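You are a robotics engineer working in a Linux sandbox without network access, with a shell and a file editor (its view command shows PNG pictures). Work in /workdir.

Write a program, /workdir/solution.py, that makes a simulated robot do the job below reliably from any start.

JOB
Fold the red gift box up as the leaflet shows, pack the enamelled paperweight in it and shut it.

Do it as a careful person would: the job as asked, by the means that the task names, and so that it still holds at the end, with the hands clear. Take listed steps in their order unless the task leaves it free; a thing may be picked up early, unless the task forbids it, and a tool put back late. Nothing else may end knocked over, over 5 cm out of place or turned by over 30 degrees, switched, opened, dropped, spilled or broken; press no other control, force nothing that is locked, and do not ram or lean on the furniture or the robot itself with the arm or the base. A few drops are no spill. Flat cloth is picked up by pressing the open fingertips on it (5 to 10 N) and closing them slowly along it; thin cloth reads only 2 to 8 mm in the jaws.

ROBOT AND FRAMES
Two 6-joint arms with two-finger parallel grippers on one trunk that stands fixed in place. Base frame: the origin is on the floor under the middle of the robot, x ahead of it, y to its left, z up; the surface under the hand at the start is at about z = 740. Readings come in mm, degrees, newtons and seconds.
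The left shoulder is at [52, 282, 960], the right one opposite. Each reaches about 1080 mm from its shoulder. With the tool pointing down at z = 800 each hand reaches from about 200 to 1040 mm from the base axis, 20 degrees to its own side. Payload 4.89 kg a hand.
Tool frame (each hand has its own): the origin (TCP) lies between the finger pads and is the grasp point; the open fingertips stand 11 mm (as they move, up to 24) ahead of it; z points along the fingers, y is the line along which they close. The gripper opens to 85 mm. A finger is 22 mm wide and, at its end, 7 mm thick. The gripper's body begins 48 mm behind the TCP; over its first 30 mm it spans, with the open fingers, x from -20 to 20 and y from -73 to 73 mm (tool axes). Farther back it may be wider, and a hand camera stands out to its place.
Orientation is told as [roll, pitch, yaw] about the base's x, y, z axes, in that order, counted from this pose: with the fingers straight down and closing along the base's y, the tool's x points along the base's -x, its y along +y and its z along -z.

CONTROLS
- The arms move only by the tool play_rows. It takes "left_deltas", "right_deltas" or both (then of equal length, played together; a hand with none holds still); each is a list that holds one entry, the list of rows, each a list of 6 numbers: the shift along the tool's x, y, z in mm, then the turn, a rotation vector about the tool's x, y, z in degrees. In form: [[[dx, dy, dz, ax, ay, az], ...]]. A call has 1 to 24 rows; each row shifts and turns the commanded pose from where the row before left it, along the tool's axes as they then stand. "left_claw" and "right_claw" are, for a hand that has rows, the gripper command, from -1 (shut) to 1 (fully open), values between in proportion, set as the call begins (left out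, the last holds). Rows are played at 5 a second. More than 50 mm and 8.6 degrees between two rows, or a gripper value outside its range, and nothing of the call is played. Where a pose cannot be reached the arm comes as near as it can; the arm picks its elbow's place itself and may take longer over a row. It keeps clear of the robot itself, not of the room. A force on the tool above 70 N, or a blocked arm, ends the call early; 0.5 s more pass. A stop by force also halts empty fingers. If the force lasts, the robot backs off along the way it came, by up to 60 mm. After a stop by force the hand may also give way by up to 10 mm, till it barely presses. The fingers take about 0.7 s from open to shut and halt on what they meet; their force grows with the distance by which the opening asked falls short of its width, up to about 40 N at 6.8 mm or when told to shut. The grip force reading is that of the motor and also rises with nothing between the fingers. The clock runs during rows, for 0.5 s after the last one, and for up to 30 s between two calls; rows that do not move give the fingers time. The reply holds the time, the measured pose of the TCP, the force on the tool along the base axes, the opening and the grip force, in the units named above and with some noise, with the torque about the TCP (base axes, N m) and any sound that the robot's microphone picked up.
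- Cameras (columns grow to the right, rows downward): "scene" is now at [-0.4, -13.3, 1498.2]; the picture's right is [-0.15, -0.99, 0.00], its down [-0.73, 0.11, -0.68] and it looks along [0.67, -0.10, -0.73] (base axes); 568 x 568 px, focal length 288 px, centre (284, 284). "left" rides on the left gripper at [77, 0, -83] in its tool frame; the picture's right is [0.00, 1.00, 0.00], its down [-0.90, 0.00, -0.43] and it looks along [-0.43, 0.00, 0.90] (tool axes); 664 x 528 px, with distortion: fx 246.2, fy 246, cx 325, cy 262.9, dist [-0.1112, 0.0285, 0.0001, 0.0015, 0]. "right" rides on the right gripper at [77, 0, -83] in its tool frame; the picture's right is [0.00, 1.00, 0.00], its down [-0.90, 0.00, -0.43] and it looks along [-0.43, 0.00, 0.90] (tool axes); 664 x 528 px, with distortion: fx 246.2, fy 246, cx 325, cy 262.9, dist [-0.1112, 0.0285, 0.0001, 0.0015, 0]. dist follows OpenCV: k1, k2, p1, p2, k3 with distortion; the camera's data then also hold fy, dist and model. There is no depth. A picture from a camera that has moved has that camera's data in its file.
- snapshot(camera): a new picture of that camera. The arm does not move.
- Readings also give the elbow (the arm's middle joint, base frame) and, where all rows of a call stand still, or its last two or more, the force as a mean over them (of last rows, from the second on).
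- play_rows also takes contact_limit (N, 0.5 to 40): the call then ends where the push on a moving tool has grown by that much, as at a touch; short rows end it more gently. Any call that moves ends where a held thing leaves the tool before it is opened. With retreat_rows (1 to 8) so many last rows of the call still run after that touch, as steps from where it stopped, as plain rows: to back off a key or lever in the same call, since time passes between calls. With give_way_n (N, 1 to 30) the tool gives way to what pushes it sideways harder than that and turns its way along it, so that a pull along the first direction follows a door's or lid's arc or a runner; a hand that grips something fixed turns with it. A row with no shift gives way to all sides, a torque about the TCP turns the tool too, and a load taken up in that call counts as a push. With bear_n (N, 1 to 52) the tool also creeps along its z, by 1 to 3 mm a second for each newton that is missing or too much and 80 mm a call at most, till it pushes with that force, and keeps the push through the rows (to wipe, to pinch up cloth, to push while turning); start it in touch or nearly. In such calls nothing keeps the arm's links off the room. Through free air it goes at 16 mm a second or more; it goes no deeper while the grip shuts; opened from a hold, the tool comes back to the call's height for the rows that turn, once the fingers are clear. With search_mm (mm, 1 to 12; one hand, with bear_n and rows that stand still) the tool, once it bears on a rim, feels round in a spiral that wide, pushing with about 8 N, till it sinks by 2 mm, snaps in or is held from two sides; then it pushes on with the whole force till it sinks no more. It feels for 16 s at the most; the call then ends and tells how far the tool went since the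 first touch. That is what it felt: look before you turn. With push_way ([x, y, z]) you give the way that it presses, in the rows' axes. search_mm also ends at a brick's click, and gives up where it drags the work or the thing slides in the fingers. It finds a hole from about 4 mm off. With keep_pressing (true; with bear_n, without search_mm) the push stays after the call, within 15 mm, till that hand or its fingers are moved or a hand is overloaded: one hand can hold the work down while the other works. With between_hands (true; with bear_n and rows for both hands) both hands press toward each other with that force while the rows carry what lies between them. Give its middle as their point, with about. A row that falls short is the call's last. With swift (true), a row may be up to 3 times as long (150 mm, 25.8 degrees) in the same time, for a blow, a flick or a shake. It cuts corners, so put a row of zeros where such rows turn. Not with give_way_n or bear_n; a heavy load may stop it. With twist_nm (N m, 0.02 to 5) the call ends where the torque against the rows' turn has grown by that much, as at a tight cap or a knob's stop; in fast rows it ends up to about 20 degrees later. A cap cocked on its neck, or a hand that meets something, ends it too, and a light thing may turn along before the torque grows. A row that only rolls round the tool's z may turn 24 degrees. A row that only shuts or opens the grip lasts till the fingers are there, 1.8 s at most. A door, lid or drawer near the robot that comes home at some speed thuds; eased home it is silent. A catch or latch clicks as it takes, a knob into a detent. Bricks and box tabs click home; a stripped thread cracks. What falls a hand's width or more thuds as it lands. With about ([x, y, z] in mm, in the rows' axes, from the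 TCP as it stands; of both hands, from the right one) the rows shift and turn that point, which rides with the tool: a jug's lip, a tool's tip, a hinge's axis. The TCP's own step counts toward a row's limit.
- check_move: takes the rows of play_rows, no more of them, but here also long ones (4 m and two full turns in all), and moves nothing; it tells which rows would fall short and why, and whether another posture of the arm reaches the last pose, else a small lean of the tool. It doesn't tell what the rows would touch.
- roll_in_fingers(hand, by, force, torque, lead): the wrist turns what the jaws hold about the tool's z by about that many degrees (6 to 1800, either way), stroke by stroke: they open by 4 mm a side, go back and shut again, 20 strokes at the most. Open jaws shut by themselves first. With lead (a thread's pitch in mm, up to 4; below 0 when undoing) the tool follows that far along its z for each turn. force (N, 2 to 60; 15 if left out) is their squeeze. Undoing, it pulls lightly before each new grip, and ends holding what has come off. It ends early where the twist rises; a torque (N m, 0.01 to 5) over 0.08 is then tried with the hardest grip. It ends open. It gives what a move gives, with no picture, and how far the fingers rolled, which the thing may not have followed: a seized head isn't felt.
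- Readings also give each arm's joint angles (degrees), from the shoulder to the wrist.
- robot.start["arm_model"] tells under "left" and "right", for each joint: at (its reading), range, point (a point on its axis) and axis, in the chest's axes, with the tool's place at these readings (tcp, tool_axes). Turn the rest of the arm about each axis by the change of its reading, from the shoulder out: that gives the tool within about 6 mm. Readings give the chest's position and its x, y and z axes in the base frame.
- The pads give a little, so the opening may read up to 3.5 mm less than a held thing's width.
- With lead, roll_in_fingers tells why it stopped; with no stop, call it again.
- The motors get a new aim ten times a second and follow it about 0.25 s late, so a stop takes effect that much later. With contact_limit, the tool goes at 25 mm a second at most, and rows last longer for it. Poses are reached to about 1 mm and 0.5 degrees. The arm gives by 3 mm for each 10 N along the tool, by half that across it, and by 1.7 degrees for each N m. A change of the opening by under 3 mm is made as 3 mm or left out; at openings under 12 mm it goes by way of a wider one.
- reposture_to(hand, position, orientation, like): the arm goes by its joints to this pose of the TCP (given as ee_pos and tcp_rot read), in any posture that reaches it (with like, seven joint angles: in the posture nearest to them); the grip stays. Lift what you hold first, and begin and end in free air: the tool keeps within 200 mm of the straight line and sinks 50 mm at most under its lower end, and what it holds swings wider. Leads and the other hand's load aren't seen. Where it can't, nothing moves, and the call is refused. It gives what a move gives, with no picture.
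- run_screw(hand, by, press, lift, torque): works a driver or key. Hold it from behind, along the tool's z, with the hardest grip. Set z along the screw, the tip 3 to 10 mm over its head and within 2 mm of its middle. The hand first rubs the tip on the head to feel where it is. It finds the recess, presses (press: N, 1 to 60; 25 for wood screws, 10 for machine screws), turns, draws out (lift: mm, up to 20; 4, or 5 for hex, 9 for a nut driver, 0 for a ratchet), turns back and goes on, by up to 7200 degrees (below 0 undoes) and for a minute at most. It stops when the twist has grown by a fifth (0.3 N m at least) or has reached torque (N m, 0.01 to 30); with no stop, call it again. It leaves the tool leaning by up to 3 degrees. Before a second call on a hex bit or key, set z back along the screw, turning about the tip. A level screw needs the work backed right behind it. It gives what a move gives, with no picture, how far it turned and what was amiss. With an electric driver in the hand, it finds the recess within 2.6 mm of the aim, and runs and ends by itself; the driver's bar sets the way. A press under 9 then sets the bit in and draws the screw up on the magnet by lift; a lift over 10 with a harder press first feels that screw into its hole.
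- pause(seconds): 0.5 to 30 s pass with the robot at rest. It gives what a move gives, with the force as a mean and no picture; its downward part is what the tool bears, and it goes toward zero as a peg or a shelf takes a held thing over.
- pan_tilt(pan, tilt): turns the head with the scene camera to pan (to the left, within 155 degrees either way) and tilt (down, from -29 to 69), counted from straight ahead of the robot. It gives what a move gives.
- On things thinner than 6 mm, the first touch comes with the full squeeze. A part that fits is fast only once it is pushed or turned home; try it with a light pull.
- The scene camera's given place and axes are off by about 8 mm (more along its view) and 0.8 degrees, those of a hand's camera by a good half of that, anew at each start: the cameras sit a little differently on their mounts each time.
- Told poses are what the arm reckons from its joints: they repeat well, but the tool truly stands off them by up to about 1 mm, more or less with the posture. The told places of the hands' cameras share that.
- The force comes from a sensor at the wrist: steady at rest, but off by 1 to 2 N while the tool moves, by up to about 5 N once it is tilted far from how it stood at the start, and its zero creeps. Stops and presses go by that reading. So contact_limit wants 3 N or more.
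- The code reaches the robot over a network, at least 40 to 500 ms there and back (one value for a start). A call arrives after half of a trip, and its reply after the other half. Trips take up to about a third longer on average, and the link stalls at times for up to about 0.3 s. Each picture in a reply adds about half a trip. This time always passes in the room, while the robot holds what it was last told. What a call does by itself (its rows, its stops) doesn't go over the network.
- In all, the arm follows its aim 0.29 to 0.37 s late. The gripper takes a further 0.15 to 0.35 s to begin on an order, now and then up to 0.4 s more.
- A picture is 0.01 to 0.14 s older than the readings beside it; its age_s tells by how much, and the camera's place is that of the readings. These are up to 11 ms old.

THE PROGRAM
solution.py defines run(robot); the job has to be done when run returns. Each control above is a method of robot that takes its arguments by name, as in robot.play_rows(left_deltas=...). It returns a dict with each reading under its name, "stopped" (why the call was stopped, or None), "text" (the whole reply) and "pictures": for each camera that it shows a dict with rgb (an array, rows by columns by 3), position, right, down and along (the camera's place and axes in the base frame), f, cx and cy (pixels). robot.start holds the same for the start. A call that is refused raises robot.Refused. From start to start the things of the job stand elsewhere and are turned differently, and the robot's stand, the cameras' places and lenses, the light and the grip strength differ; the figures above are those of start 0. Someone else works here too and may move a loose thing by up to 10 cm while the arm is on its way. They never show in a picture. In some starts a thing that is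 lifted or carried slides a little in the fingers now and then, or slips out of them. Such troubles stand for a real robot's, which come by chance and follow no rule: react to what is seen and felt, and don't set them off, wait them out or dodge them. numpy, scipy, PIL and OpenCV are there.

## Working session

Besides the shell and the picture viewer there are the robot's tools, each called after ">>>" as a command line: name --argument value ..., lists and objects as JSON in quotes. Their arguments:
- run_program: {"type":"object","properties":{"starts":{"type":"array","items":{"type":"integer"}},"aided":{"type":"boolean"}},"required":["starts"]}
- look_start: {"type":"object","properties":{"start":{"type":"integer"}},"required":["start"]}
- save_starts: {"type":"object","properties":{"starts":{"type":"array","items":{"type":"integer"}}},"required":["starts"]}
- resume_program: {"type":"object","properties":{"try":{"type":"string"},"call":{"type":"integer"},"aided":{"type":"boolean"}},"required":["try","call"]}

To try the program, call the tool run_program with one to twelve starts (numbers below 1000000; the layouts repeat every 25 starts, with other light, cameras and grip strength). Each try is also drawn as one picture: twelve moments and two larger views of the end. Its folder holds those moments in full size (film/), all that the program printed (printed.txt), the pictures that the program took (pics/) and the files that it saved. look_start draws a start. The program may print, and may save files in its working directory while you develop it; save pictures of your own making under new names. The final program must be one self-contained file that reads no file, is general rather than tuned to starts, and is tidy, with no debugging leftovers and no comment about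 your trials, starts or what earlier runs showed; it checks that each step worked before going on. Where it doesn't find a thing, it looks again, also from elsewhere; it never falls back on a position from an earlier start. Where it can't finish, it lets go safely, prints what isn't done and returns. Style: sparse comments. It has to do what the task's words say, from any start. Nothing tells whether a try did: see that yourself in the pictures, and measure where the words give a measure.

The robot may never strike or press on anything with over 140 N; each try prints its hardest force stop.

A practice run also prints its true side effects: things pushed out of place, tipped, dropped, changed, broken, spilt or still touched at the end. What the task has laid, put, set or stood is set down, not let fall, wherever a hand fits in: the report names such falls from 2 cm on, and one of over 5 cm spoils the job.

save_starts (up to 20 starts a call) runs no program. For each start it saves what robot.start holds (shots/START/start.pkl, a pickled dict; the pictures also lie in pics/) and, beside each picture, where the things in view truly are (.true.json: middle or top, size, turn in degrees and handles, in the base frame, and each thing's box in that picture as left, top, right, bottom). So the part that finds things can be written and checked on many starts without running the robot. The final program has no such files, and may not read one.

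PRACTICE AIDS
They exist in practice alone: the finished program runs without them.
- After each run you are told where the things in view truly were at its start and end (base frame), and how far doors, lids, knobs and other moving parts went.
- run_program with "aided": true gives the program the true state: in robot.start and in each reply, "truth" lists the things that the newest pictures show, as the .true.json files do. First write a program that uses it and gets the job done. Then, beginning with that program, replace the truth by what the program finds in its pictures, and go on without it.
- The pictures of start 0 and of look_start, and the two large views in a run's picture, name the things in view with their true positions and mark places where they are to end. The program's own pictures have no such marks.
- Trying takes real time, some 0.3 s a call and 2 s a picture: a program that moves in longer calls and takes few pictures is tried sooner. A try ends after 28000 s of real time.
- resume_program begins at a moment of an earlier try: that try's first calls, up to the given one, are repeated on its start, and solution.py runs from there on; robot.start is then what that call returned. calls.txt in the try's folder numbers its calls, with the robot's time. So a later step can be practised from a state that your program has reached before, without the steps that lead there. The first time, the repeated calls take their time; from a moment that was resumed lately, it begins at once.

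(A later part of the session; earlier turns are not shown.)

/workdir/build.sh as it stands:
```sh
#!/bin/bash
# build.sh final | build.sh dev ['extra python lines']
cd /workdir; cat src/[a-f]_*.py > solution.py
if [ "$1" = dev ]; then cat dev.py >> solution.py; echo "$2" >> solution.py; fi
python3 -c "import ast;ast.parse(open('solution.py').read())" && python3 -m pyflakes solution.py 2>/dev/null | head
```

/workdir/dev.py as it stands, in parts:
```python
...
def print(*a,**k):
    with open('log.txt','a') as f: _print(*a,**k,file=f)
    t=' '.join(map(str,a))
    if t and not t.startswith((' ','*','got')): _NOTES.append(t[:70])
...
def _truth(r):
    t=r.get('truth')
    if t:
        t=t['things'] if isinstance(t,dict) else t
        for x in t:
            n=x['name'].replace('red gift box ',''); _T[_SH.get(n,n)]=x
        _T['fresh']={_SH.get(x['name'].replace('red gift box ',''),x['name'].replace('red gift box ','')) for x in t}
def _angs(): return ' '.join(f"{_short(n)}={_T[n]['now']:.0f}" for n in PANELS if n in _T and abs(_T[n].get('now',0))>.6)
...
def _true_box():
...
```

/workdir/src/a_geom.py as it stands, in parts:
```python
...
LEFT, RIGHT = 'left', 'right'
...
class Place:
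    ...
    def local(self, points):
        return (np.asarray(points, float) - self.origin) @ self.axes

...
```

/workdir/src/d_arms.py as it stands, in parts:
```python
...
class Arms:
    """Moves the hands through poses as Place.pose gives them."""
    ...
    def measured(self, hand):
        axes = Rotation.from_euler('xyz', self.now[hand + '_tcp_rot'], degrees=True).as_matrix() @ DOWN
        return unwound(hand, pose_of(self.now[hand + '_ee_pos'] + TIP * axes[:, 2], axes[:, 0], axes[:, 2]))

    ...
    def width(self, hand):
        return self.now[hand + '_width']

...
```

>>> run_program --starts '[62,63,64,65,66,67,68,69,70,71,72,73]'

```text
start 62: the program ran to its end; ended at 964 s after 511 calls; force stops 0; side effects: none; picture: runs/080_start62/film.png
truly, at the start (base frame, mm): red gift box middle [392.0, 5.0, 741.0], turned 17.0 degrees; enamelled paperweight middle [424.0, -205.0, 751.0], turned -6.0 degrees; red gift box inside top [392.0, 6.0, 743.0], turned 17.0 degrees; box leaflet middle [702.0, 27.0, 873.0], turned -109.0 degrees; red gift box right back ear middle [477.0, 113.0, 741.0], turned to 0.0 degrees (shut 90.0, open 0.0); red gift box right side middle [500.0, 39.0, 741.0], turned to 0.0 degrees (shut 90.0, open 0.0); red gift box right lid wing middle [444.0, 182.0, 741.0], turned to 0.0 degrees (shut 90.0, open 0.0); red gift box right front ear middle [524.0, -38.0, 741.0], turned to -0.0 degrees (shut 90.0, open 0.0); red gift box back wall middle [369.0, 80.0, 741.0], turned to -0.0 degrees (shut 90.0, open 0.0); red gift box inner wall middle [430.0, -117.0, 741.0], turned to -0.0 degrees (shut 90.0, open 0.0); red gift box lid middle [347.0, 149.0, 741.0], turned to -0.0 degrees (shut 90.0,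 open 0.0); red gift box wall top middle [423.0, -94.0, 741.0], turned to -0.0 degrees (shut 90.0, open 0.0); red gift box front wall middle [416.0, -70.0, 741.0], turned to -0.0 degrees (shut 90.0, open 0.0); red gift box lid flap middle [327.0, 215.0, 741.0], turned to 0.0 degrees (shut 90.0, open 0.0); red gift box left front ear middle [308.0, -105.0, 741.0], turned to -0.0 degrees (shut 90.0, open 0.0); red gift box left back ear middle [261.0, 45.0, 741.0], turned to 0.0 degrees (shut 90.0, open 0.0)
truly, at the end (base frame, mm): red gift box middle [521.0, 202.0, 741.0], turned -1.0 degrees; enamelled paperweight middle [521.0, 203.0, 754.0], turned -1.0 degrees; red gift box inside top [521.0, 203.0, 743.0], turned -1.0 degrees; red gift box left back ear middle [454.0, 257.0, 763.0], turned to 89.4 degrees (shut 90.0, open 0.0); red gift box back wall middle [522.0, 259.0, 763.0], turned to 87.0 degrees (shut 90.0, open 0.0); red gift box lid middle [521.0, 209.0, 785.0], turned to 92.5 degrees (shut 90.0, open 0.0); red gift box left lid wing middle [434.0, 208.0, 769.0], turned to 91.4 degrees (shut 90.0, open 0.0); red gift box left side middle [429.0, 204.0, 763.0], turned to 89.0 degrees (shut 90.0, open 0.0); red gift box right back ear middle [589.0, 254.0, 763.0], turned to 89.3 degrees (shut 90.0, open 0.0); red gift box wall top middle [519.0, 148.0, 785.0], turned to 84.1 degrees (shut 90.0, open 0.0); red gift box left front ear middle [455.0, 150.0, 763.0], turned to 89.5 degrees (shut 90.0, open 0.0); red gift box lid flap middle [520.0, 156.0, 768.0], turned to 86.9 degrees (shut 90.0, open 0.0); red gift box inner wall middle [519.0, 152.0, 764.0], turned to 94.9 degrees (shut 90.0, open 0.0); red gift box right lid wing middle [608.0, 204.0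, 769.0], turned to 87.5 degrees (shut 90.0, open 0.0); red gift box front wall middle [519.0, 145.0, 763.0], turned to 89.3 degrees (shut 90.0, open 0.0); red gift box right side middle [612.0, 200.0, 763.0], turned to 89.9 degrees (shut 90.0, open 0.0)
truly, parts that move: red gift box right back ear turns from 90 (shut) to 0 (open) degrees: 0 at the start, -27.9 to 157.1 on the way, 89.3 at the end; red gift box right side turns from 90 (shut) to 0 (open) degrees: 0 at the start, 0 to 146.5 on the way, 89.9 at the end; red gift box right lid wing turns from 90 (shut) to 0 (open) degrees: 0 at the start, -0.1 to 146 on the way, 87.5 at the end; red gift box right front ear turns from 90 (shut) to 0 (open) degrees: -0 at the start, -27.9 to 158.6 on the way, 89.5 at the end; red gift box back wall turns from 90 (shut) to 0 (open) degrees: -0 at the start, -0.1 to 90.6 on the way, 87 at the end; red gift box inner wall turns from 90 (shut) to 0 (open) degrees: -0 at the start, -0.8 to 108.5 on the way, 94.9 at the end; red gift box lid turns from 90 (shut) to 0 (open) degrees: -0 at the start, -3.3 to 92.5 on the way, 92.5 at the end; red gift box wall top turns from 90 (shut) to 0 (open) degrees: -0 at the start, -0.6 to 98.5 on the way, 84.1 at the end
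front wall: the tabs did not click home

start 63: the program ran to its end; ended at 1040 s after 473 calls; force stops 0; side effects: none; picture: runs/080_start63/film.png
truly, at the start (base frame, mm): red gift box middle [820.0, 10.0, 741.0], turned -164.0 degrees; enamelled paperweight middle [863.0, -276.0, 751.0], turned -15.0 degrees; red gift box inside top [821.0, 8.0, 743.0], turned -164.0 degrees; red gift box right lid wing middle [763.0, -166.0, 741.0], turned to 0.0 degrees (shut 90.0, open 0.0); red gift box right back ear middle [733.0, -96.0, 741.0], turned to 0.0 degrees (shut 90.0, open 0.0); red gift box lid flap middle [880.0, -202.0, 741.0], turned to 0.0 degrees (shut 90.0, open 0.0); red gift box inner wall middle [786.0, 132.0, 741.0], turned to -0.0 degrees (shut 90.0, open 0.0); red gift box lid middle [861.0, -136.0, 741.0], turned to -0.0 degrees (shut 90.0, open 0.0); red gift box wall top middle [792.0, 109.0, 741.0], turned to -0.0 degrees (shut 90.0, open 0.0); red gift box right front ear middle [690.0, 56.0, 741.0], turned to -0.0 degrees (shut 90.0, open 0.0); red gift box front wall middle [799.0, 85.0, 741.0], turned to -0.0 degrees (shut 90.0, open 0.0); red gift box right side middle [711.0, -21.0, 741.0], turned to 0.0 degrees (shut 90.0, open 0.0); red gift box back wall middle [841.0, -66.0, 741.0], turned to -0.0 degrees (shut 90.0, open 0.0); red gift box left front ear middle [907.0, 117.0, 741.0], turned to -0.0 degrees (shut 90.0, open 0.0); red gift box left lid wing middle [960.0, -111.0, 741.0], turned to 0.0 degrees (shut 90.0, open 0.0); red gift box left back ear middle [950.0, -35.0, 741.0], turned to 0.0 degrees (shut 90.0, open 0.0)
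truly, at the end (base frame, mm): red gift box middle [736.0, 46.0, 741.0], turned -6.0 degrees; enamelled paperweight middle [734.0, 46.0, 754.0], turned -6.0 degrees; red gift box inside top [736.0, 48.0, 743.0], turned -6.0 degrees
truly, parts that move: red gift box right lid wing turns from 90 (shut) to 0 (open) degrees: 0 at the start, -0.1 to 154.8 on the way, 89.5 at the end; red gift box right back ear turns from 90 (shut) to 0 (open) degrees: 0 at the start, -30.1 to 158.2 on the way, 89.3 at the end; red gift box lid flap turns from 90 (shut) to 0 (open) degrees: 0 at the start, -7.4 to 104.7 on the way, 87.2 at the end; red gift box inner wall turns from 90 (shut) to 0 (open) degrees: -0 at the start, -0 to 109.2 on the way, 96.4 at the end; red gift box lid turns from 90 (shut) to 0 (open) degrees: -0 at the start, -3.3 to 92 on the way, 92 at the end; red gift box wall top turns from 90 (shut) to 0 (open) degrees: -0 at the start, -0.5 to 98.3 on the way, 82.5 at the end; red gift box right front ear turns from 90 (shut) to 0 (open) degrees: -0 at the start, -30.1 to 154.5 on the way, 89.5 at the end; red gift box front wall turns from 90 (shut) to 0 (open) degrees: -0 at the start, -0 to 90.7 on the way, 89.3 at the end

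start 64: the program ran to its end; ended at 939 s after 453 calls; force stops 0; side effects: none; picture: runs/080_start64/film.png
truly, at the start (base frame, mm): red gift box middle [763.0, 113.0, 741.0], turned 28.0 degrees; enamelled paperweight middle [794.0, -257.0, 751.0], turned -36.0 degrees; red gift box inside top [762.0, 115.0, 743.0], turned 28.0 degrees; red gift box lid flap middle [659.0, 307.0, 741.0], turned to 0.0 degrees (shut 90.0, open 0.0); red gift box lid middle [692.0, 247.0, 741.0], turned to -0.0 degrees (shut 90.0, open 0.0); red gift box right lid wing middle [781.0, 297.0, 741.0], turned to 0.0 degrees (shut 90.0, open 0.0); red gift box left lid wing middle [600.0, 200.0, 741.0], turned to 0.0 degrees (shut 90.0, open 0.0); red gift box back wall middle [726.0, 182.0, 741.0], turned to -0.0 degrees (shut 90.0, open 0.0); red gift box right back ear middle [826.0, 235.0, 741.0], turned to 0.0 degrees (shut 90.0, open 0.0); red gift box left back ear middle [627.0, 128.0, 741.0], turned to 0.0 degrees (shut 90.0, open 0.0); red gift box right side middle [863.0, 167.0, 741.0], turned to 0.0 degrees (shut 90.0, open 0.0); red gift box left front ear middle [701.0, -11.0, 741.0], turned to -0.0 degrees (shut 90.0, open 0.0); red gift box left side middle [663.0, 60.0, 741.0], turned to 0.0 degrees (shut 90.0, open 0.0); red gift box front wall middle [800.0, 44.0, 741.0], turned to -0.0 degrees (shut 90.0, open 0.0); red gift box right front ear middle [901.0, 96.0, 741.0], turned to -0.0 degrees (shut 90.0, open 0.0); red gift box inner wall middle [823.0, 1.0, 741.0], turned to -0.0 degrees (shut 90.0, open 0.0)
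truly, at the end (base frame, mm): red gift box middle [676.0, 66.0, 741.0], turned -2.0 degrees; enamelled paperweight middle [677.0, 66.0, 754.0], turned -1.0 degrees; red gift box inside top [676.0, 68.0, 743.0], turned -2.0 degrees; red gift box left back ear middle [611.0, 121.0, 763.0], turned to 89.3 degrees (shut 90.0, open 0.0); red gift box left lid wing middle [591.0, 73.0, 770.0], turned to 94.3 degrees (shut 90.0, open 0.0); red gift box left side middle [585.0, 69.0, 763.0], turned to 90.0 degrees (shut 90.0, open 0.0)
truly, parts that move: red gift box lid flap turns from 90 (shut) to 0 (open) degrees: 0 at the start, -10.6 to 115.6 on the way, 87.1 at the end; red gift box lid turns from 90 (shut) to 0 (open) degrees: -0 at the start, -3.8 to 92.2 on the way, 92.2 at the end; red gift box right lid wing turns from 90 (shut) to 0 (open) degrees: 0 at the start, 0 to 161 on the way, 94.1 at the end; red gift box left lid wing turns from 90 (shut) to 0 (open) degrees: 0 at the start, -0.6 to 161.3 on the way, 94.3 at the end; red gift box back wall turns from 90 (shut) to 0 (open) degrees: -0 at the start, -0.1 to 91.2 on the way, 87 at the end; red gift box right back ear turns from 90 (shut) to 0 (open) degrees: 0 at the start, -27.9 to 155.1 on the way, 89.4 at the end; red gift box left back ear turns from 90 (shut) to 0 (open) degrees: 0 at the start, -32.2 to 157.7 on the way, 89.3 at the end; red gift box right side turns from 90 (shut) to 0 (open) degrees: 0 at the start, 0 to 146.3 on the way, 89 at the end

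start 65: the program ran to its end; ended at 955 s after 448 calls; force stops 0; side effects: none; picture: runs/080_start65/film.png
truly, at the start (base frame, mm): red gift box middle [694.0, 14.0, 741.0], turned -112.0 degrees; enamelled paperweight middle [743.0, -237.0, 751.0], turned -82.0 degrees; red gift box inside top [696.0, 13.0, 743.0], turned -112.0 degrees; red gift box left front ear middle [661.0, 148.0, 741.0], turned to -0.0 degrees (shut 90.0, open 0.0); red gift box inner wall middle [576.0, 61.0, 741.0], turned to 0.0 degrees (shut 90.0, open 0.0); red gift box wall top middle [599.0, 52.0, 741.0], turned to -0.0 degrees (shut 90.0, open 0.0); red gift box front wall middle [622.0, 43.0, 741.0], turned to -0.0 degrees (shut 90.0, open 0.0); red gift box left side middle [736.0, 119.0, 741.0], turned to 0.0 degrees (shut 90.0, open 0.0); red gift box right front ear middle [578.0, -62.0, 741.0], turned to -0.0 degrees (shut 90.0, open 0.0); red gift box right back ear middle [725.0, -120.0, 741.0], turned to 0.0 degrees (shut 90.0, open 0.0); red gift box right lid wing middle [800.0, -138.0, 741.0], turned to 0.0 degrees (shut 90.0, open 0.0); red gift box right side middle [653.0, -91.0, 741.0], turned to 0.0 degrees (shut 90.0, open 0.0); red gift box left back ear middle [808.0, 90.0, 741.0], turned to 0.0 degrees (shut 90.0, open 0.0); red gift box back wall middle [767.0, -15.0, 741.0], turned to -0.0 degrees (shut 90.0, open 0.0)
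truly, at the end (base frame, mm): red gift box middle [702.0, 10.0, 741.0], turned 3.0 degrees; enamelled paperweight middle [702.0, 9.0, 754.0], turned 3.0 degrees; red gift box inside top [702.0, 11.0, 743.0], turned 3.0 degrees
truly, parts that move: red gift box left front ear turns from 90 (shut) to 0 (open) degrees: -0 at the start, -27.9 to 156 on the way, 89.5 at the end; red gift box inner wall turns from 90 (shut) to 0 (open) degrees: 0 at the start, -0.9 to 108 on the way, 96.2 at the end; red gift box wall top turns from 90 (shut) to 0 (open) degrees: -0 at the start, -0.5 to 98.5 on the way, 82.7 at the end; red gift box front wall turns from 90 (shut) to 0 (open) degrees: -0 at the start, -0.1 to 90.8 on the way, 89.3 at the end; red gift box left side turns from 90 (shut) to 0 (open) degrees: 0 at the start, 0 to 146.4 on the way, 90 at the end; red gift box right front ear turns from 90 (shut) to 0 (open) degrees: -0 at the start, -27.9 to 157.4 on the way, 89.5 at the end; red gift box right back ear turns from 90 (shut) to 0 (open) degrees: 0 at the start, -27.9 to 157.8 on the way, 89.3 at the end; red gift box right lid wing turns from 90 (shut) to 0 (open) degrees: 0 at the start, 0 to 145.2 on the way, 87.4 at the end

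start 66: the program ran to its end; ended at 820 s after 458 calls; force stops 0; side effects: none; picture: runs/080_start66/film.png
truly, at the start (base frame, mm): red gift box middle [815.0, 126.0, 741.0], turned 56.0 degrees; enamelled paperweight middle [882.0, -200.0, 751.0], turned 125.0 degrees; red gift box inside top [813.0, 127.0, 743.0], turned 56.0 degrees; red gift box lid flap middle [632.0, 248.0, 741.0], turned to 0.0 degrees (shut 90.0, open 0.0); red gift box left lid wing middle [630.0, 126.0, 741.0], turned to 0.0 degrees (shut 90.0, open 0.0); red gift box lid middle [689.0, 210.0, 741.0], turned to -0.0 degrees (shut 90.0, open 0.0); red gift box back wall middle [750.0, 170.0, 741.0], turned to -0.0 degrees (shut 90.0, open 0.0); red gift box right lid wing middle [743.0, 297.0, 741.0], turned to 0.0 degrees (shut 90.0, open 0.0); red gift box left back ear middle [688.0, 75.0, 741.0], turned to 0.0 degrees (shut 90.0, open 0.0); red gift box right back ear middle [812.0, 263.0, 741.0], turned to 0.0 degrees (shut 90.0, open 0.0); red gift box left side middle [752.0, 32.0, 741.0], turned to 0.0 degrees (shut 90.0, open 0.0)
truly, at the end (base frame, mm): red gift box middle [730.0, 49.0, 741.0], turned -8.0 degrees; enamelled paperweight middle [726.0, 52.0, 754.0], turned 172.0 degrees; red gift box inside top [730.0, 50.0, 743.0], turned -8.0 degrees
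truly, parts that move: red gift box lid flap turns from 90 (shut) to 0 (open) degrees: 0 at the start, -4.8 to 102.6 on the way, 87.1 at the end; red gift box left lid wing turns from 90 (shut) to 0 (open) degrees: 0 at the start, -0.1 to 159.8 on the way, 91.7 at the end; red gift box lid turns from 90 (shut) to 0 (open) degrees: -0 at the start, -1.9 to 92.2 on the way, 92.2 at the end; red gift box back wall turns from 90 (shut) to 0 (open) degrees: -0 at the start, -0.2 to 91.5 on the way, 86.9 at the end; red gift box right lid wing turns from 90 (shut) to 0 (open) degrees: 0 at the start, 0 to 153.3 on the way, 88.6 at the end; red gift box left back ear turns from 90 (shut) to 0 (open) degrees: 0 at the start, -33.1 to 157.3 on the way, 89.3 at the end; red gift box right back ear turns from 90 (shut) to 0 (open) degrees: 0 at the start, -22.7 to 157.9 on the way, 89.4 at the end; red gift box left side turns from 90 (shut) to 0 (open) degrees: 0 at the start, 0 to 147.7 on the way, 89.8 at the end

start 67: the program ran to its end; ended at 858 s after 480 calls; force stops 0; side effects: none; picture: runs/080_start67/film.png
truly, at the start (base frame, mm): red gift box middle [361.0, 124.0, 741.0], turned -38.0 degrees; enamelled paperweight middle [399.0, -149.0, 751.0], turned 18.0 degrees; red gift box inside top [362.0, 125.0, 743.0], turned -38.0 degrees; red gift box lid flap middle [497.0, 296.0, 741.0], turned to 0.0 degrees (shut 90.0, open 0.0); box leaflet middle [703.0, 72.0, 873.0], turned -75.0 degrees; red gift box lid middle [455.0, 243.0, 741.0], turned to -0.0 degrees (shut 90.0, open 0.0); red gift box right lid wing middle [536.0, 181.0, 741.0], turned to 0.0 degrees (shut 90.0, open 0.0); red gift box left lid wing middle [376.0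, 308.0, 741.0], turned to 0.0 degrees (shut 90.0, open 0.0); red gift box back wall middle [409.0, 185.0, 741.0], turned to -0.0 degrees (shut 90.0, open 0.0); red gift box right front ear middle [399.0, -9.0, 741.0], turned to -0.0 degrees (shut 90.0, open 0.0); red gift box right side middle [449.0, 54.0, 741.0], turned to 0.0 degrees (shut 90.0, open 0.0); red gift box right back ear middle [497.0, 115.0, 741.0], turned to 0.0 degrees (shut 90.0, open 0.0); red gift box left back ear middle [320.0, 255.0, 741.0], turned to 0.0 degrees (shut 90.0, open 0.0); red gift box left side middle [272.0, 194.0, 741.0], turned to 0.0 degrees (shut 90.0, open 0.0)
truly, at the end (base frame, mm): red gift box middle [482.0, 335.0, 741.0], turned -1.0 degrees; enamelled paperweight middle [484.0, 336.0, 754.0], turned -1.0 degrees; red gift box inside top [482.0, 337.0, 743.0], turned -1.0 degrees; red gift box lid middle [482.0, 342.0, 785.0], turned to 92.5 degrees (shut 90.0, open 0.0); red gift box wall top middle [481.0, 282.0, 785.0], turned to 85.1 degrees (shut 90.0, open 0.0); red gift box left lid wing middle [395.0, 342.0, 769.0], turned to 92.0 degrees (shut 90.0, open 0.0); red gift box left back ear middle [416.0, 390.0, 763.0], turned to 89.3 degrees (shut 90.0, open 0.0); red gift box left side middle [390.0, 337.0, 763.0], turned to 90.2 degrees (shut 90.0, open 0.0); red gift box back wall middle [483.0, 393.0, 763.0], turned to 87.0 degrees (shut 90.0, open 0.0); red gift box lid flap middle [481.0, 290.0, 768.0], turned to 86.9 degrees (shut 90.0, open 0.0); red gift box left front ear middle [416.0, 283.0, 763.0], turned to 89.5 degrees (shut 90.0, open 0.0); red gift box inner wall middle [481.0, 285.0, 764.0], turned to 94.0 degrees (shut 90.0, open 0.0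); red gift box front wall middle [480.0, 278.0, 763.0], turned to 89.3 degrees (shut 90.0, open 0.0); red gift box right back ear middle [550.0, 387.0, 763.0], turned to 89.3 degrees (shut 90.0, open 0.0); red gift box right lid wing middle [569.0, 338.0, 769.0], turned to 89.4 degrees (shut 90.0, open 0.0); red gift box right side middle [573.0, 333.0, 763.0], turned to 89.8 degrees (shut 90.0, open 0.0)
truly, parts that move: red gift box lid flap turns from 90 (shut) to 0 (open) degrees: 0 at the start, -3.7 to 108.6 on the way, 86.9 at the end; red gift box lid turns from 90 (shut) to 0 (open) degrees: -0 at the start, -3.1 to 92.5 on the way, 92.5 at the end; red gift box right lid wing turns from 90 (shut) to 0 (open) degrees: 0 at the start, -0.6 to 159.9 on the way, 89.4 at the end; red gift box left lid wing turns from 90 (shut) to 0 (open) degrees: 0 at the start, -0.3 to 159.6 on the way, 92 at the end; red gift box back wall turns from 90 (shut) to 0 (open) degrees: -0 at the start, -0.2 to 90.6 on the way, 87 at the end; red gift box right front ear turns from 90 (shut) to 0 (open) degrees: -0 at the start, -27.9 to 157.1 on the way, 89.5 at the end; red gift box right side turns from 90 (shut) to 0 (open) degrees: 0 at the start, 0 to 146.4 on the way, 89.8 at the end; red gift box right back ear turns from 90 (shut) to 0 (open) degrees: 0 at the start, -27.9 to 155.1 on the way, 89.3 at the end

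start 68: the program ran to its end; ended at 777 s after 448 calls; force stops 0; side effects: none; picture: runs/080_start68/film.png
truly, at the start (base frame, mm): red gift box middle [446.0, 128.0, 741.0], turned -37.0 degrees; enamelled paperweight middle [544.0, -141.0, 751.0], turned -38.0 degrees; red gift box inside top [447.0, 130.0, 743.0], turned -37.0 degrees; red gift box lid flap middle [578.0, 304.0, 741.0], turned to 0.0 degrees (shut 90.0, open 0.0); red gift box lid middle [537.0, 249.0, 741.0], turned to -0.0 degrees (shut 90.0, open 0.0); red gift box right lid wing middle [620.0, 190.0, 741.0], turned to 0.0 degrees (shut 90.0, open 0.0); red gift box right front ear middle [488.0, -4.0, 741.0], turned to -0.0 degrees (shut 90.0, open 0.0); box leaflet middle [822.0, 110.0, 873.0], turned -102.0 degrees; red gift box left lid wing middle [456.0, 313.0, 741.0], turned to 0.0 degrees (shut 90.0, open 0.0); red gift box back wall middle [493.0, 191.0, 741.0], turned to -0.0 degrees (shut 90.0, open 0.0); red gift box right side middle [537.0, 60.0, 741.0], turned to 0.0 degrees (shut 90.0, open 0.0); red gift box right back ear middle [583.0, 122.0, 741.0], turned to 0.0 degrees (shut 90.0, open 0.0); red gift box left back ear middle [402.0, 258.0, 741.0], turned to 0.0 degrees (shut 90.0, open 0.0); red gift box inner wall middle [369.0, 26.0, 741.0], turned to -0.0 degrees (shut 90.0, open 0.0); red gift box wall top middle [384.0, 46.0, 741.0], turned to -0.0 degrees (shut 90.0, open 0.0); red gift box front wall middle [399.0, 66.0, 741.0], turned to -0.0 degrees (shut 90.0, open 0.0)
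truly, at the end (base frame, mm): red gift box middle [530.0, 148.0, 741.0], turned 2.0 degrees; enamelled paperweight middle [529.0, 150.0, 754.0], turned 2.0 degrees; red gift box inside top [530.0, 150.0, 743.0], turned 2.0 degrees; red gift box left back ear middle [461.0, 200.0, 763.0], turned to 89.3 degrees (shut 90.0, open 0.0); red gift box lid middle [530.0, 156.0, 785.0], turned to 92.3 degrees (shut 90.0, open 0.0); red gift box left lid wing middle [443.0, 150.0, 770.0], turned to 89.4 degrees (shut 90.0, open 0.0); red gift box left side middle [438.0, 145.0, 763.0], turned to 89.6 degrees (shut 90.0, open 0.0); red gift box wall top middle [532.0, 95.0, 785.0], turned to 83.4 degrees (shut 90.0, open 0.0); red gift box right lid wing middle [617.0, 156.0, 770.0], turned to 90.6 degrees (shut 90.0, open 0.0); red gift box left front ear middle [467.0, 93.0, 763.0], turned to 89.5 degrees (shut 90.0, open 0.0); red gift box lid flap middle [532.0, 103.0, 768.0], turned to 87.0 degrees (shut 90.0, open 0.0); red gift box inner wall middle [532.0, 99.0, 764.0], turned to 95.6 degrees (shut 90.0, open 0.0); red gift box right side middle [622.0, 152.0, 763.0], turned to 89.0 degrees (shut 90.0, open 0.0); red gift box front wall middle [532.0, 92.0, 763.0], turned to 89.3 degrees (shut 90.0, open 0.0)
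truly, parts that move: red gift box lid flap turns from 90 (shut) to 0 (open) degrees: 0 at the start, -5.6 to 102.5 on the way, 87 at the end; red gift box lid turns from 90 (shut) to 0 (open) degrees: -0 at the start, -3.7 to 92.3 on the way, 92.3 at the end; red gift box right lid wing turns from 90 (shut) to 0 (open) degrees: 0 at the start, -0.1 to 157.9 on the way, 90.6 at the end; red gift box right front ear turns from 90 (shut) to 0 (open) degrees: -0 at the start, -26 to 158.2 on the way, 89.5 at the end; red gift box left lid wing turns from 90 (shut) to 0 (open) degrees: 0 at the start, -0.4 to 157.4 on the way, 89.4 at the end; red gift box back wall turns from 90 (shut) to 0 (open) degrees: -0 at the start, -0.1 to 91.6 on the way, 87 at the end; red gift box right side turns from 90 (shut) to 0 (open) degrees: 0 at the start, 0 to 145.3 on the way, 89 at the end; red gift box right back ear turns from 90 (shut) to 0 (open) degrees: 0 at the start, -26 to 160.4 on the way, 89.4 at the end

start 69: the program ran to its end; ended at 821 s after 444 calls; force stops 0; side effects: none; picture: runs/080_start69/film.png
truly, at the start (base frame, mm): red gift box middle [794.0, -18.0, 741.0], turned -52.0 degrees; enamelled paperweight middle [849.0, -283.0, 751.0], turned -122.0 degrees; red gift box inside top [795.0, -17.0, 743.0], turned -52.0 degrees; red gift box left side middle [725.0, 72.0, 741.0], turned to 0.0 degrees (shut 90.0, open 0.0); red gift box left front ear middle [661.0, 22.0, 741.0], turned to -0.0 degrees (shut 90.0, open 0.0); red gift box left back ear middle [787.0, 119.0, 741.0], turned to 0.0 degrees (shut 90.0, open 0.0); red gift box inner wall middle [693.0, -96.0, 741.0], turned to -0.0 degrees (shut 90.0, open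 0.0); red gift box left lid wing middle [853.0, 157.0, 741.0], turned to 0.0 degrees (shut 90.0, open 0.0); red gift box wall top middle [712.0, -81.0, 741.0], turned to -0.0 degrees (shut 90.0, open 0.0); red gift box right front ear middle [799.0, -157.0, 741.0], turned to -0.0 degrees (shut 90.0, open 0.0); red gift box front wall middle [732.0, -66.0, 741.0], turned to -0.0 degrees (shut 90.0, open 0.0); red gift box back wall middle [856.0, 29.0, 741.0], turned to -0.0 degrees (shut 90.0, open 0.0)
truly, at the end (base frame, mm): red gift box middle [698.0, 56.0, 741.0], turned -7.0 degrees; enamelled paperweight middle [700.0, 57.0, 754.0], turned 174.0 degrees; red gift box inside top [699.0, 58.0, 743.0], turned -7.0 degrees; red gift box left back ear middle [638.0, 117.0, 763.0], turned to 89.3 degrees (shut 90.0, open 0.0)
truly, parts that move: red gift box left side turns from 90 (shut) to 0 (open) degrees: 0 at the start, 0 to 147.2 on the way, 89.5 at the end; red gift box left front ear turns from 90 (shut) to 0 (open) degrees: -0 at the start, -31.1 to 157 on the way, 89.5 at the end; red gift box left back ear turns from 90 (shut) to 0 (open) degrees: 0 at the start, -31 to 159.4 on the way, 89.3 at the end; red gift box inner wall turns from 90 (shut) to 0 (open) degrees: -0 at the start, -1 to 108.7 on the way, 97.3 at the end; red gift box left lid wing turns from 90 (shut) to 0 (open) degrees: 0 at the start, -0.7 to 159.8 on the way, 92.7 at the end; red gift box wall top turns from 90 (shut) to 0 (open) degrees: -0 at the start, -0.5 to 98.6 on the way, 81.7 at the end; red gift box right front ear turns from 90 (shut) to 0 (open) degrees: -0 at the start, -27.9 to 156.3 on the way, 89.5 at the end; red gift box front wall turns from 90 (shut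) to 0 (open) degrees: -0 at the start, -0.1 to 90.8 on the way, 89.4 at the end

start 70: the program ran to its end; ended at 793 s after 447 calls; force stops 0; side effects: none; picture: runs/080_start70/film.png
truly, at the start (base frame, mm): red gift box middle [745.0, 104.0, 741.0], turned -21.0 degrees; enamelled paperweight middle [791.0, -202.0, 751.0], turned 82.0 degrees; red gift box inside top [746.0, 106.0, 743.0], turned -21.0 degrees; red gift box left back ear middle [668.0, 218.0, 741.0], turned to 0.0 degrees (shut 90.0, open 0.0); red gift box left lid wing middle [705.0, 285.0, 741.0], turned to 0.0 degrees (shut 90.0, open 0.0); red gift box left side middle [640.0, 145.0, 741.0], turned to 0.0 degrees (shut 90.0, open 0.0); red gift box lid middle [800.0, 245.0, 741.0], turned to -0.0 degrees (shut 90.0, open 0.0); red gift box back wall middle [774.0, 177.0, 741.0], turned to -0.0 degrees (shut 90.0, open 0.0); red gift box left front ear middle [611.0, 70.0, 741.0], turned to -0.0 degrees (shut 90.0, open 0.0); red gift box lid flap middle [825.0, 309.0, 741.0], turned to 0.0 degrees (shut 90.0, open 0.0); red gift box inner wall middle [699.0, -15.0, 741.0], turned to -0.0 degrees (shut 90.0, open 0.0); red gift box front wall middle [717.0, 31.0, 741.0], turned to -0.0 degrees (shut 90.0, open 0.0); red gift box wall top middle [708.0, 8.0, 741.0], turned to -0.0 degrees (shut 90.0, open 0.0)
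truly, at the end (base frame, mm): red gift box middle [675.0, 67.0, 741.0], turned -2.0 degrees; enamelled paperweight middle [672.0, 68.0, 754.0], turned -1.0 degrees; red gift box inside top [675.0, 69.0, 743.0], turned -2.0 degrees; red gift box left back ear middle [609.0, 123.0, 763.0], turned to 89.3 degrees (shut 90.0, open 0.0); red gift box left lid wing middle [589.0, 75.0, 770.0], turned to 95.7 degrees (shut 90.0, open 0.0); red gift box left side middle [583.0, 70.0, 763.0], turned to 90.1 degrees (shut 90.0, open 0.0)
truly, parts that move: red gift box left back ear turns from 90 (shut) to 0 (open) degrees: 0 at the start, -32.8 to 156.5 on the way, 89.3 at the end; red gift box left lid wing turns from 90 (shut) to 0 (open) degrees: 0 at the start, -0.3 to 165.4 on the way, 95.7 at the end; red gift box left side turns from 90 (shut) to 0 (open) degrees: 0 at the start, 0 to 147.5 on the way, 90.1 at the end; red gift box lid turns from 90 (shut) to 0 (open) degrees: -0 at the start, -1.6 to 92.1 on the way, 92.1 at the end; red gift box back wall turns from 90 (shut) to 0 (open) degrees: -0 at the start, -0.2 to 90.8 on the way, 87 at the end; red gift box left front ear turns from 90 (shut) to 0 (open) degrees: -0 at the start, -32.8 to 156.9 on the way, 89.5 at the end; red gift box lid flap turns from 90 (shut) to 0 (open) degrees: 0 at the start, -5.5 to 111.1 on the way, 87.2 at the end; red gift box inner wall turns from 90 (shut) to 0 (open) degrees: -0 at the start, -1.1 to 108.8 on the way, 97.3 at the end

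start 71: the program ran to its end; ended at 866 s after 456 calls; force stops 0; side effects: none; picture: runs/080_start71/film.png
truly, at the start (base frame, mm): red gift box middle [860.0, 49.0, 741.0], turned 129.0 degrees; enamelled paperweight middle [837.0, -332.0, 751.0], turned 128.0 degrees; red gift box inside top [859.0, 48.0, 743.0], turned 129.0 degrees; red gift box lid flap middle [689.0, -89.0, 741.0], turned to 0.0 degrees (shut 90.0, open 0.0); red gift box left lid wing middle [805.0, -127.0, 741.0], turned to 0.0 degrees (shut 90.0, open 0.0); red gift box right lid wing middle [676.0, 32.0, 741.0], turned to 0.0 degrees (shut 90.0, open 0.0); red gift box right back ear middle [729.0, 88.0, 741.0], turned to 0.0 degrees (shut 90.0, open 0.0); red gift box lid middle [743.0, -46.0, 741.0], turned to -0.0 degrees (shut 90.0, open 0.0); red gift box right side middle [789.0, 137.0, 741.0], turned to 0.0 degrees (shut 90.0, open 0.0); red gift box left back ear middle [871.0, -87.0, 741.0], turned to 0.0 degrees (shut 90.0, open 0.0); red gift box back wall middle [799.0, 0.0, 741.0], turned to -0.0 degrees (shut 90.0, open 0.0); red gift box right front ear middle [852.0, 188.0, 741.0], turned to -0.0 degrees (shut 90.0, open 0.0)
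truly, at the end (base frame, mm): red gift box middle [734.0, 26.0, 741.0], turned -1.0 degrees; enamelled paperweight middle [735.0, 27.0, 754.0], turned 179.0 degrees; red gift box inside top [734.0, 28.0, 743.0], turned -1.0 degrees
truly, parts that move: red gift box lid flap turns from 90 (shut) to 0 (open) degrees: 0 at the start, -6.7 to 102 on the way, 87.1 at the end; red gift box left lid wing turns from 90 (shut) to 0 (open) degrees: 0 at the start, -0.1 to 165.1 on the way, 94.8 at the end; red gift box right lid wing turns from 90 (shut) to 0 (open) degrees: 0 at the start, 0 to 146.3 on the way, 87.2 at the end; red gift box right back ear turns from 90 (shut) to 0 (open) degrees: 0 at the start, -27.9 to 155 on the way, 89.4 at the end; red gift box lid turns from 90 (shut) to 0 (open) degrees: -0 at the start, -4.5 to 92.2 on the way, 92.2 at the end; red gift box right side turns from 90 (shut) to 0 (open) degrees: 0 at the start, 0 to 146.5 on the way, 89 at the end; red gift box left back ear turns from 90 (shut) to 0 (open) degrees: 0 at the start, -25.8 to 158.2 on the way, 89.3 at the end; red gift box back wall turns from 90 (shut) to 0 (open) degrees: -0 at the start, -0.5 to 90.8 on the way, 87 at the end

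start 72: the program ran to its end; ended at 782 s after 440 calls; force stops 0; side effects: none; picture: runs/080_start72/film.png
truly, at the start (base frame, mm): red gift box middle [743.0, -82.0, 741.0], turned -174.0 degrees; enamelled paperweight middle [684.0, -392.0, 751.0], turned 135.0 degrees; red gift box inside top [743.0, -83.0, 743.0], turned -174.0 degrees; red gift box right lid wing middle [658.0, -246.0, 741.0], turned to 0.0 degrees (shut 90.0, open 0.0); red gift box right front ear middle [622.0, -14.0, 741.0], turned to -0.0 degrees (shut 90.0, open 0.0); red gift box inner wall middle [730.0, 45.0, 741.0], turned to -0.0 degrees (shut 90.0, open 0.0); red gift box right back ear middle [639.0, -171.0, 741.0], turned to 0.0 degrees (shut 90.0, open 0.0); red gift box wall top middle [732.0, 21.0, 741.0], turned to -0.0 degrees (shut 90.0, open 0.0); red gift box right side middle [631.0, -94.0, 741.0], turned to 0.0 degrees (shut 90.0, open 0.0); red gift box front wall middle [735.0, -4.0, 741.0], turned to -0.0 degrees (shut 90.0, open 0.0); red gift box lid flap middle [767.0, -300.0, 741.0], turned to 0.0 degrees (shut 90.0, open 0.0); red gift box lid middle [759.0, -232.0, 741.0], turned to -0.0 degrees (shut 90.0, open 0.0); red gift box left front ear middle [847.0, 10.0, 741.0], turned to -0.0 degrees (shut 90.0, open 0.0)
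truly, at the end (base frame, mm): red gift box middle [685.0, -33.0, 741.0], turned 3.0 degrees; enamelled paperweight middle [686.0, -34.0, 754.0], turned -176.0 degrees; red gift box inside top [685.0, -31.0, 743.0], turned 3.0 degrees; red gift box left front ear middle [624.0, -90.0, 763.0], turned to 89.5 degrees (shut 90.0, open 0.0)
truly, parts that move: red gift box right lid wing turns from 90 (shut) to 0 (open) degrees: 0 at the start, -0.3 to 151.7 on the way, 87.5 at the end; red gift box right front ear turns from 90 (shut) to 0 (open) degrees: -0 at the start, -27.9 to 157 on the way, 89.5 at the end; red gift box inner wall turns from 90 (shut) to 0 (open) degrees: -0 at the start, -0.8 to 108.3 on the way, 95.3 at the end; red gift box right back ear turns from 90 (shut) to 0 (open) degrees: 0 at the start, -27.9 to 155.3 on the way, 89.3 at the end; red gift box wall top turns from 90 (shut) to 0 (open) degrees: -0 at the start, -0.5 to 98.2 on the way, 83.7 at the end; red gift box right side turns from 90 (shut) to 0 (open) degrees: 0 at the start, 0 to 146.6 on the way, 89.4 at the end; red gift box front wall turns from 90 (shut) to 0 (open) degrees: -0 at the start, -0 to 90.6 on the way, 89.3 at the end; red gift box lid flap turns from 90 (shut) to 0 (open) degrees: 0 at the start, -7 to 102.3 on the way, 87.4 at the end

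start 73: the program ran to its end; ended at 759 s after 445 calls; force stops 0; side effects: none; picture: runs/080_start73/film.png
truly, at the start (base frame, mm): red gift box middle [753.0, 86.0, 741.0], turned 33.0 degrees; enamelled paperweight middle [682.0, -225.0, 751.0], turned -107.0 degrees; red gift box inside top [752.0, 87.0, 743.0], turned 33.0 degrees; red gift box left lid wing middle [583.0, 159.0, 741.0], turned to 0.0 degrees (shut 90.0, open 0.0); red gift box lid flap middle [633.0, 270.0, 741.0], turned to 0.0 degrees (shut 90.0, open 0.0); red gift box lid middle [670.0, 213.0, 741.0], turned to -0.0 degrees (shut 90.0, open 0.0); red gift box left back ear middle [616.0, 90.0, 741.0], turned to 0.0 degrees (shut 90.0, open 0.0); red gift box left front ear middle [702.0, -43.0, 741.0], turned to -0.0 degrees (shut 90.0, open 0.0); red gift box back wall middle [710.0, 152.0, 741.0], turned to -0.0 degrees (shut 90.0, open 0.0); red gift box right lid wing middle [755.0, 271.0, 741.0], turned to 0.0 degrees (shut 90.0, open 0.0); red gift box left side middle [658.0, 24.0, 741.0], turned to 0.0 degrees (shut 90.0, open 0.0); red gift box inner wall middle [822.0, -21.0, 741.0], turned to -0.0 degrees (shut 90.0, open 0.0); red gift box wall top middle [809.0, -1.0, 741.0], turned to -0.0 degrees (shut 90.0, open 0.0); red gift box right back ear middle [805.0, 212.0, 741.0], turned to 0.0 degrees (shut 90.0, open 0.0); red gift box front wall middle [795.0, 20.0, 741.0], turned to -0.0 degrees (shut 90.0, open 0.0); red gift box right side middle [848.0, 147.0, 741.0], turned to 0.0 degrees (shut 90.0, open 0.0)
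truly, at the end (base frame, mm): red gift box middle [680.0, 50.0, 741.0], turned -1.0 degrees; enamelled paperweight middle [680.0, 51.0, 754.0], turned 180.0 degrees; red gift box inside top [680.0, 52.0, 743.0], turned -1.0 degrees; red gift box left back ear middle [614.0, 105.0, 763.0], turned to 89.3 degrees (shut 90.0, open 0.0)
truly, parts that move: red gift box left lid wing turns from 90 (shut) to 0 (open) degrees: 0 at the start, 0 to 159 on the way, 91 at the end; red gift box lid flap turns from 90 (shut) to 0 (open) degrees: 0 at the start, -5.1 to 103.3 on the way, 86.9 at the end; red gift box lid turns from 90 (shut) to 0 (open) degrees: -0 at the start, -0.6 to 92.4 on the way, 92.4 at the end; red gift box left back ear turns from 90 (shut) to 0 (open) degrees: 0 at the start, -27.9 to 157.1 on the way, 89.3 at the end; red gift box left front ear turns from 90 (shut) to 0 (open) degrees: -0 at the start, -27.9 to 157.9 on the way, 89.5 at the end; red gift box back wall turns from 90 (shut) to 0 (open) degrees: -0 at the start, -0.1 to 90.8 on the way, 87 at the end; red gift box right lid wing turns from 90 (shut) to 0 (open) degrees: 0 at the start, 0 to 161.4 on the way, 92.6 at the end; red gift box left side turns from 90 (shut) to 0 (open) degrees: 0 at the start, 0 to 146.3 on the way, 89.6 at the end
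```

```bash
cd /workdir && cat > tmp/ends.py <<'EOF'
import sys,glob
from PIL import Image, ImageDraw
ds=sorted(glob.glob(f'runs/{sys.argv[1]}_start*'))
W=Image.new('RGB',(4*480,((len(ds)+3)//4)*382))
for k,d in enumerate(ds):
    f=sorted(glob.glob(d+'/pics/*_right.png'))[-1]
    im=Image.open(f).convert('RGB').resize((480,382)); ImageDraw.Draw(im).text((5,5),d[5:],fill=(255,255,0))
    W.paste(im,(480*(k%4),382*(k//4)))
    print(d,repr(open(d+'/printed.txt').read()))
W.save('tmp/a.png')
EOF
python3 tmp/ends.py 080; ls runs/080_start62/ runs/080_start62/film; head -3 runs/080_start62/calls.txt
```

```text
runs/080_start62 'front wall: the tabs did not click home\n'
runs/080_start63 ''
runs/080_start64 ''
runs/080_start65 ''
runs/080_start66 ''
runs/080_start67 ''
runs/080_start68 ''
runs/080_start69 ''
runs/080_start70 ''
runs/080_start71 ''
runs/080_start72 ''
runs/080_start73 ''
runs/080_start62/:
calls.txt
film
film.png
pics
printed.txt
solution.py

runs/080_start62/film:
00_0s.png
01_32s.png
02_74s.png
03_122s.png
04_179s.png
05_252s.png
06_316s.png
07_436s.png
08_599s.png
09_744s.png
10_859s.png
11_964s.png
1 0.2 s check_move
2 3.4 s play_rows
3 6.5 s play_rows
```

View /workdir/tmp/a.png

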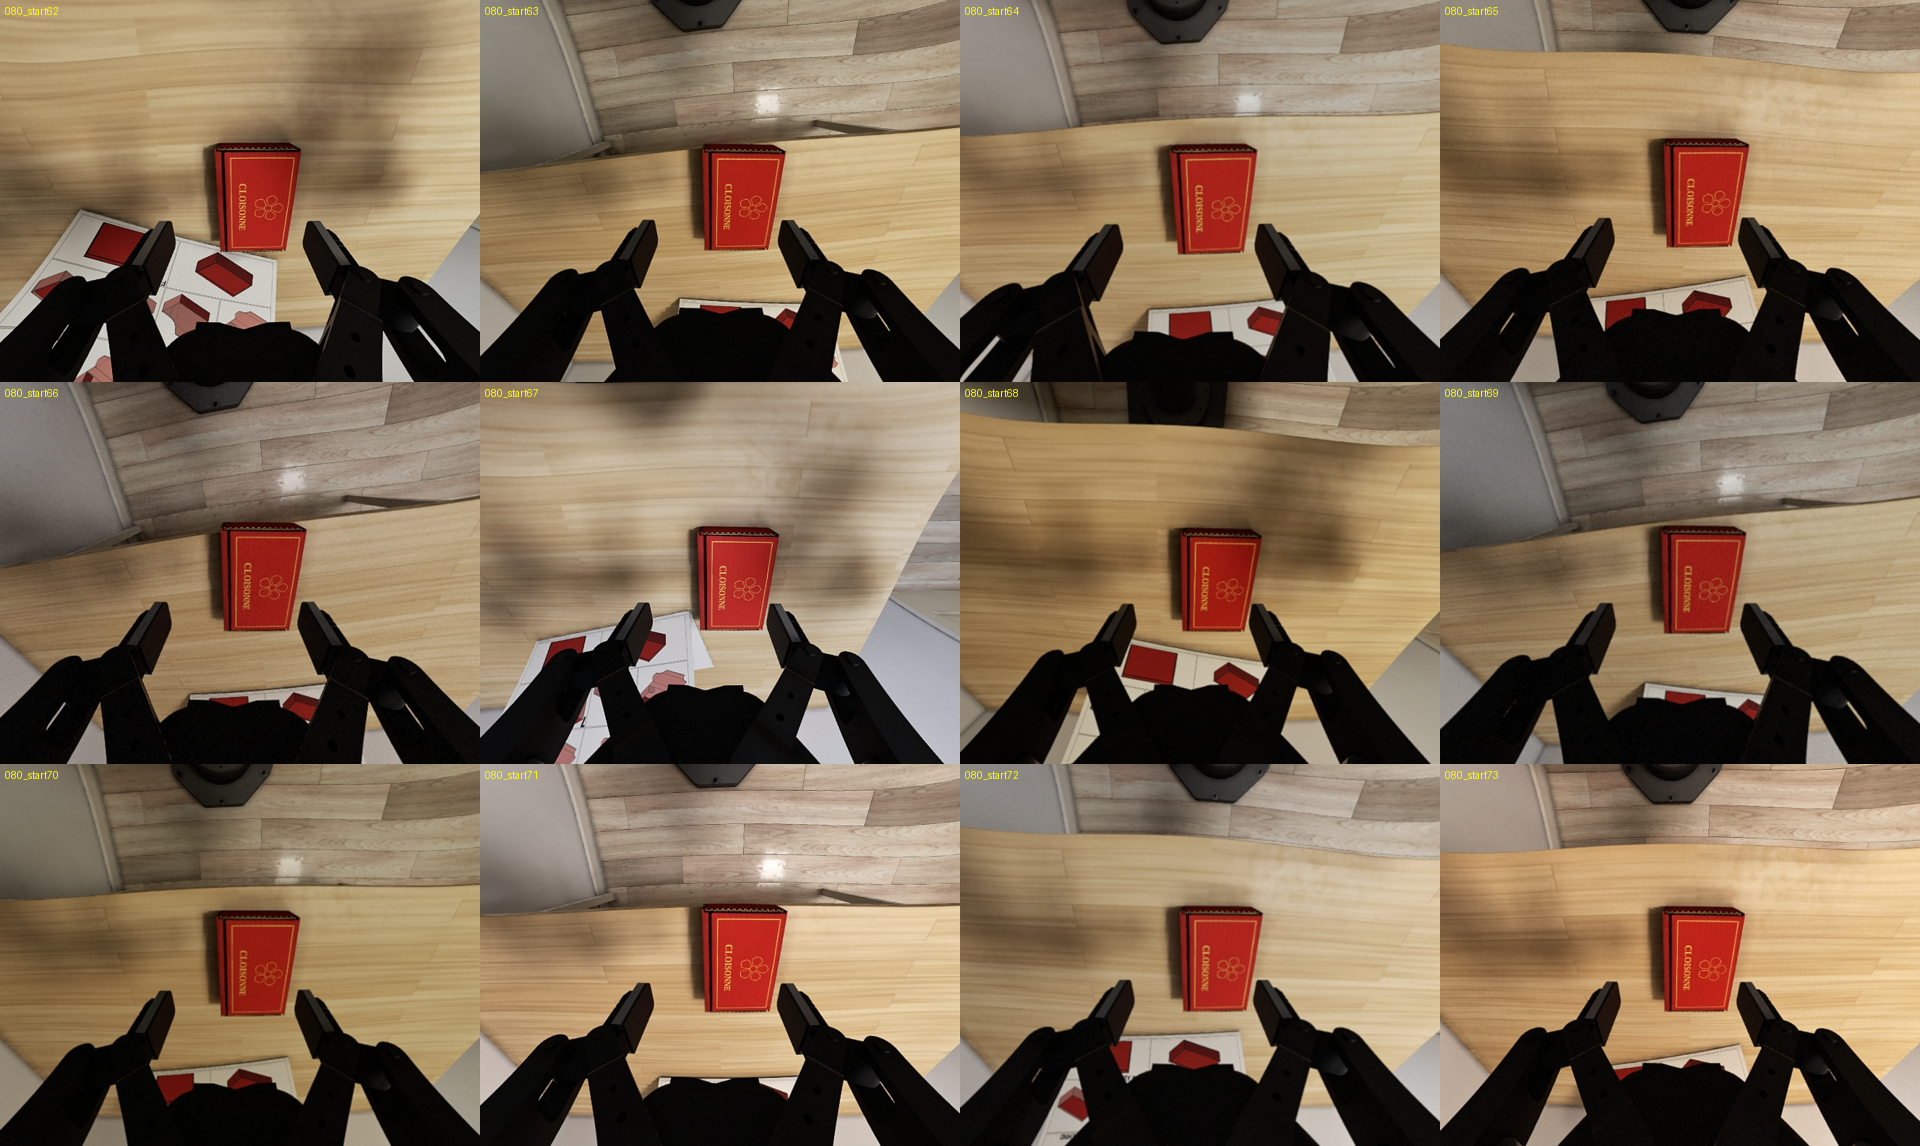

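```bash
cd /workdir && awk '$2>370 && $2<640' runs/080_start62/calls.txt | awk '{printf "%s:%s%s ", $1,$2,($4=="play_rows"?"":"("substr($4,1,4)")")}'; echo; ls runs/080_start62/pics/*.png | xargs -n1 basename | tr '\n' ' '
```

```text
191:370.8 192:372.1 193:373.7 194:375.4 195:377.7 196:377.9(snap) 197:379.5 198:382.9 199:385.9 200:387.6 201:388.9 202:390.2 203:391.5 204:395.1 205:396.4 206:397.6 207:397.9(chec) 208:403.6 209:407.3 210:409.5 211:409.8(chec) 212:413.8 213:414.1(chec) 214:419.8 215:421.3 216:422.9 217:424.7 218:426.2 219:428.5 220:430.4 221:432.3 222:434.2 223:436.2 224:438.9 225:440.9 226:442.8 227:444.8 228:447.7 229:449.5 230:451.5 231:454.6 232:455.9 233:457.4 234:460.5 235:461.8 236:462.1(chec) 237:463.9 238:467.0 239:468.3 240:469.9 241:470.2(chec) 242:472.3 243:473.6 244:473.8(chec) 245:477.1 246:477.4(chec) 247:480.5 248:480.8(snap) 249:481.2(chec) 250:483.9 251:484.1(snap) 252:485.0(chec) 253:488.7 254:489.0(snap) 255:490.6 256:493.4 257:494.7 258:496.2 259:497.9 260:498.2(chec) 261:500.6 262:500.9(snap) 263:502.4(chec) 264:506.6 265:506.8(chec) 266:512.6 267:514.1 268:515.9 269:518.2 270:519.7 271:522.3 272:525.1 273:527.7 274:529.4 275:531.3 276:532.6 277:535.6 278:537.0 279:538.7 280:538.9(snap) 281:539.5(chec) 282:541.6 283:541.8(chec) 284:544.9 285:546.2 286:546.4(chec) 287:548.3 288:548.5(snap) 289:549.1(chec) 290:551.9 291:555.3 292:557.6 293:557.9(chec) 294:563.0 295:568.7(paus) 296:568.9(chec) 297:575.4 298:577.7 299:579.0 300:579.3(chec) 301:581.1 302:581.4(chec) 303:586.0 304:586.2(snap) 305:587.1(chec) 306:590.6 307:590.8(chec) 308:594.1 309:594.4(snap) 310:594.9(chec) 311:596.3 312:599.2 313:600.5 314:602.0 315:603.7 316:603.9(chec) 317:608.3 318:608.5(snap) 319:611.1 320:614.0 321:616.5 322:616.7(chec) 323:622.4 324:626.1 325:626.3(chec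) 326:630.4 327:632.9 328:634.3 329:634.5(chec) 330:638.4 
000_left.png 000_right.png 000_scene.png 005_scene.png 006_scene.png 009_left.png 013_left.png 015_left.png 019_left.png 025_right.png 028_right.png 031_right.png 034_right.png 041_right.png 051_left.png 072_left.png 082_right.png 091_left.png 118_left.png 127_left.png 136_right.png 146_right.png 149_right.png 159_right.png 168_right.png 176_left.png 186_left.png 195_left.png 198_left.png 207_left.png 216_left.png 223_left.png 231_right.png 287_scene.png 290_left.png 293_left.png 301_right.png 321_right.png 329_left.png 346_left.png 351_right.png 361_left.png 382_left.png 392_left.png 403_left.png 408_right.png 418_left.png 440_left.png 443_left.png 458_left.png 463_right.png 468_scene.png 471_right.png 477_right.png 479_right.png 481_right.png 495_right.png 498_right.png 500_right.png 503_right.png 516_right.png 519_right.png 528_left.png 542_right.png 558_right.png 
```

```bash
cd /workdir && cat > tmp/p_s.py <<'EOF'
def _probe(robot):
    s=robot.start; print(s['text'][:900]); _truth(s)
    robot.snapshot(camera='right'); robot.snapshot(camera='left'); robot.snapshot(camera='scene')
    t=_true_box(); a=Arms(robot)
    print(_angs(), 'tip',t.local(a.measured(RIGHT)[:3]),'w',a.width(RIGHT), 'left', t.local(a.measured(LEFT)[:3]), t.origin, t.yaw)
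_run=_probe
EOF
./build.sh dev "exec(open('/workdir/tmp/p_s.py').read())"
```

```text
(no output)
```

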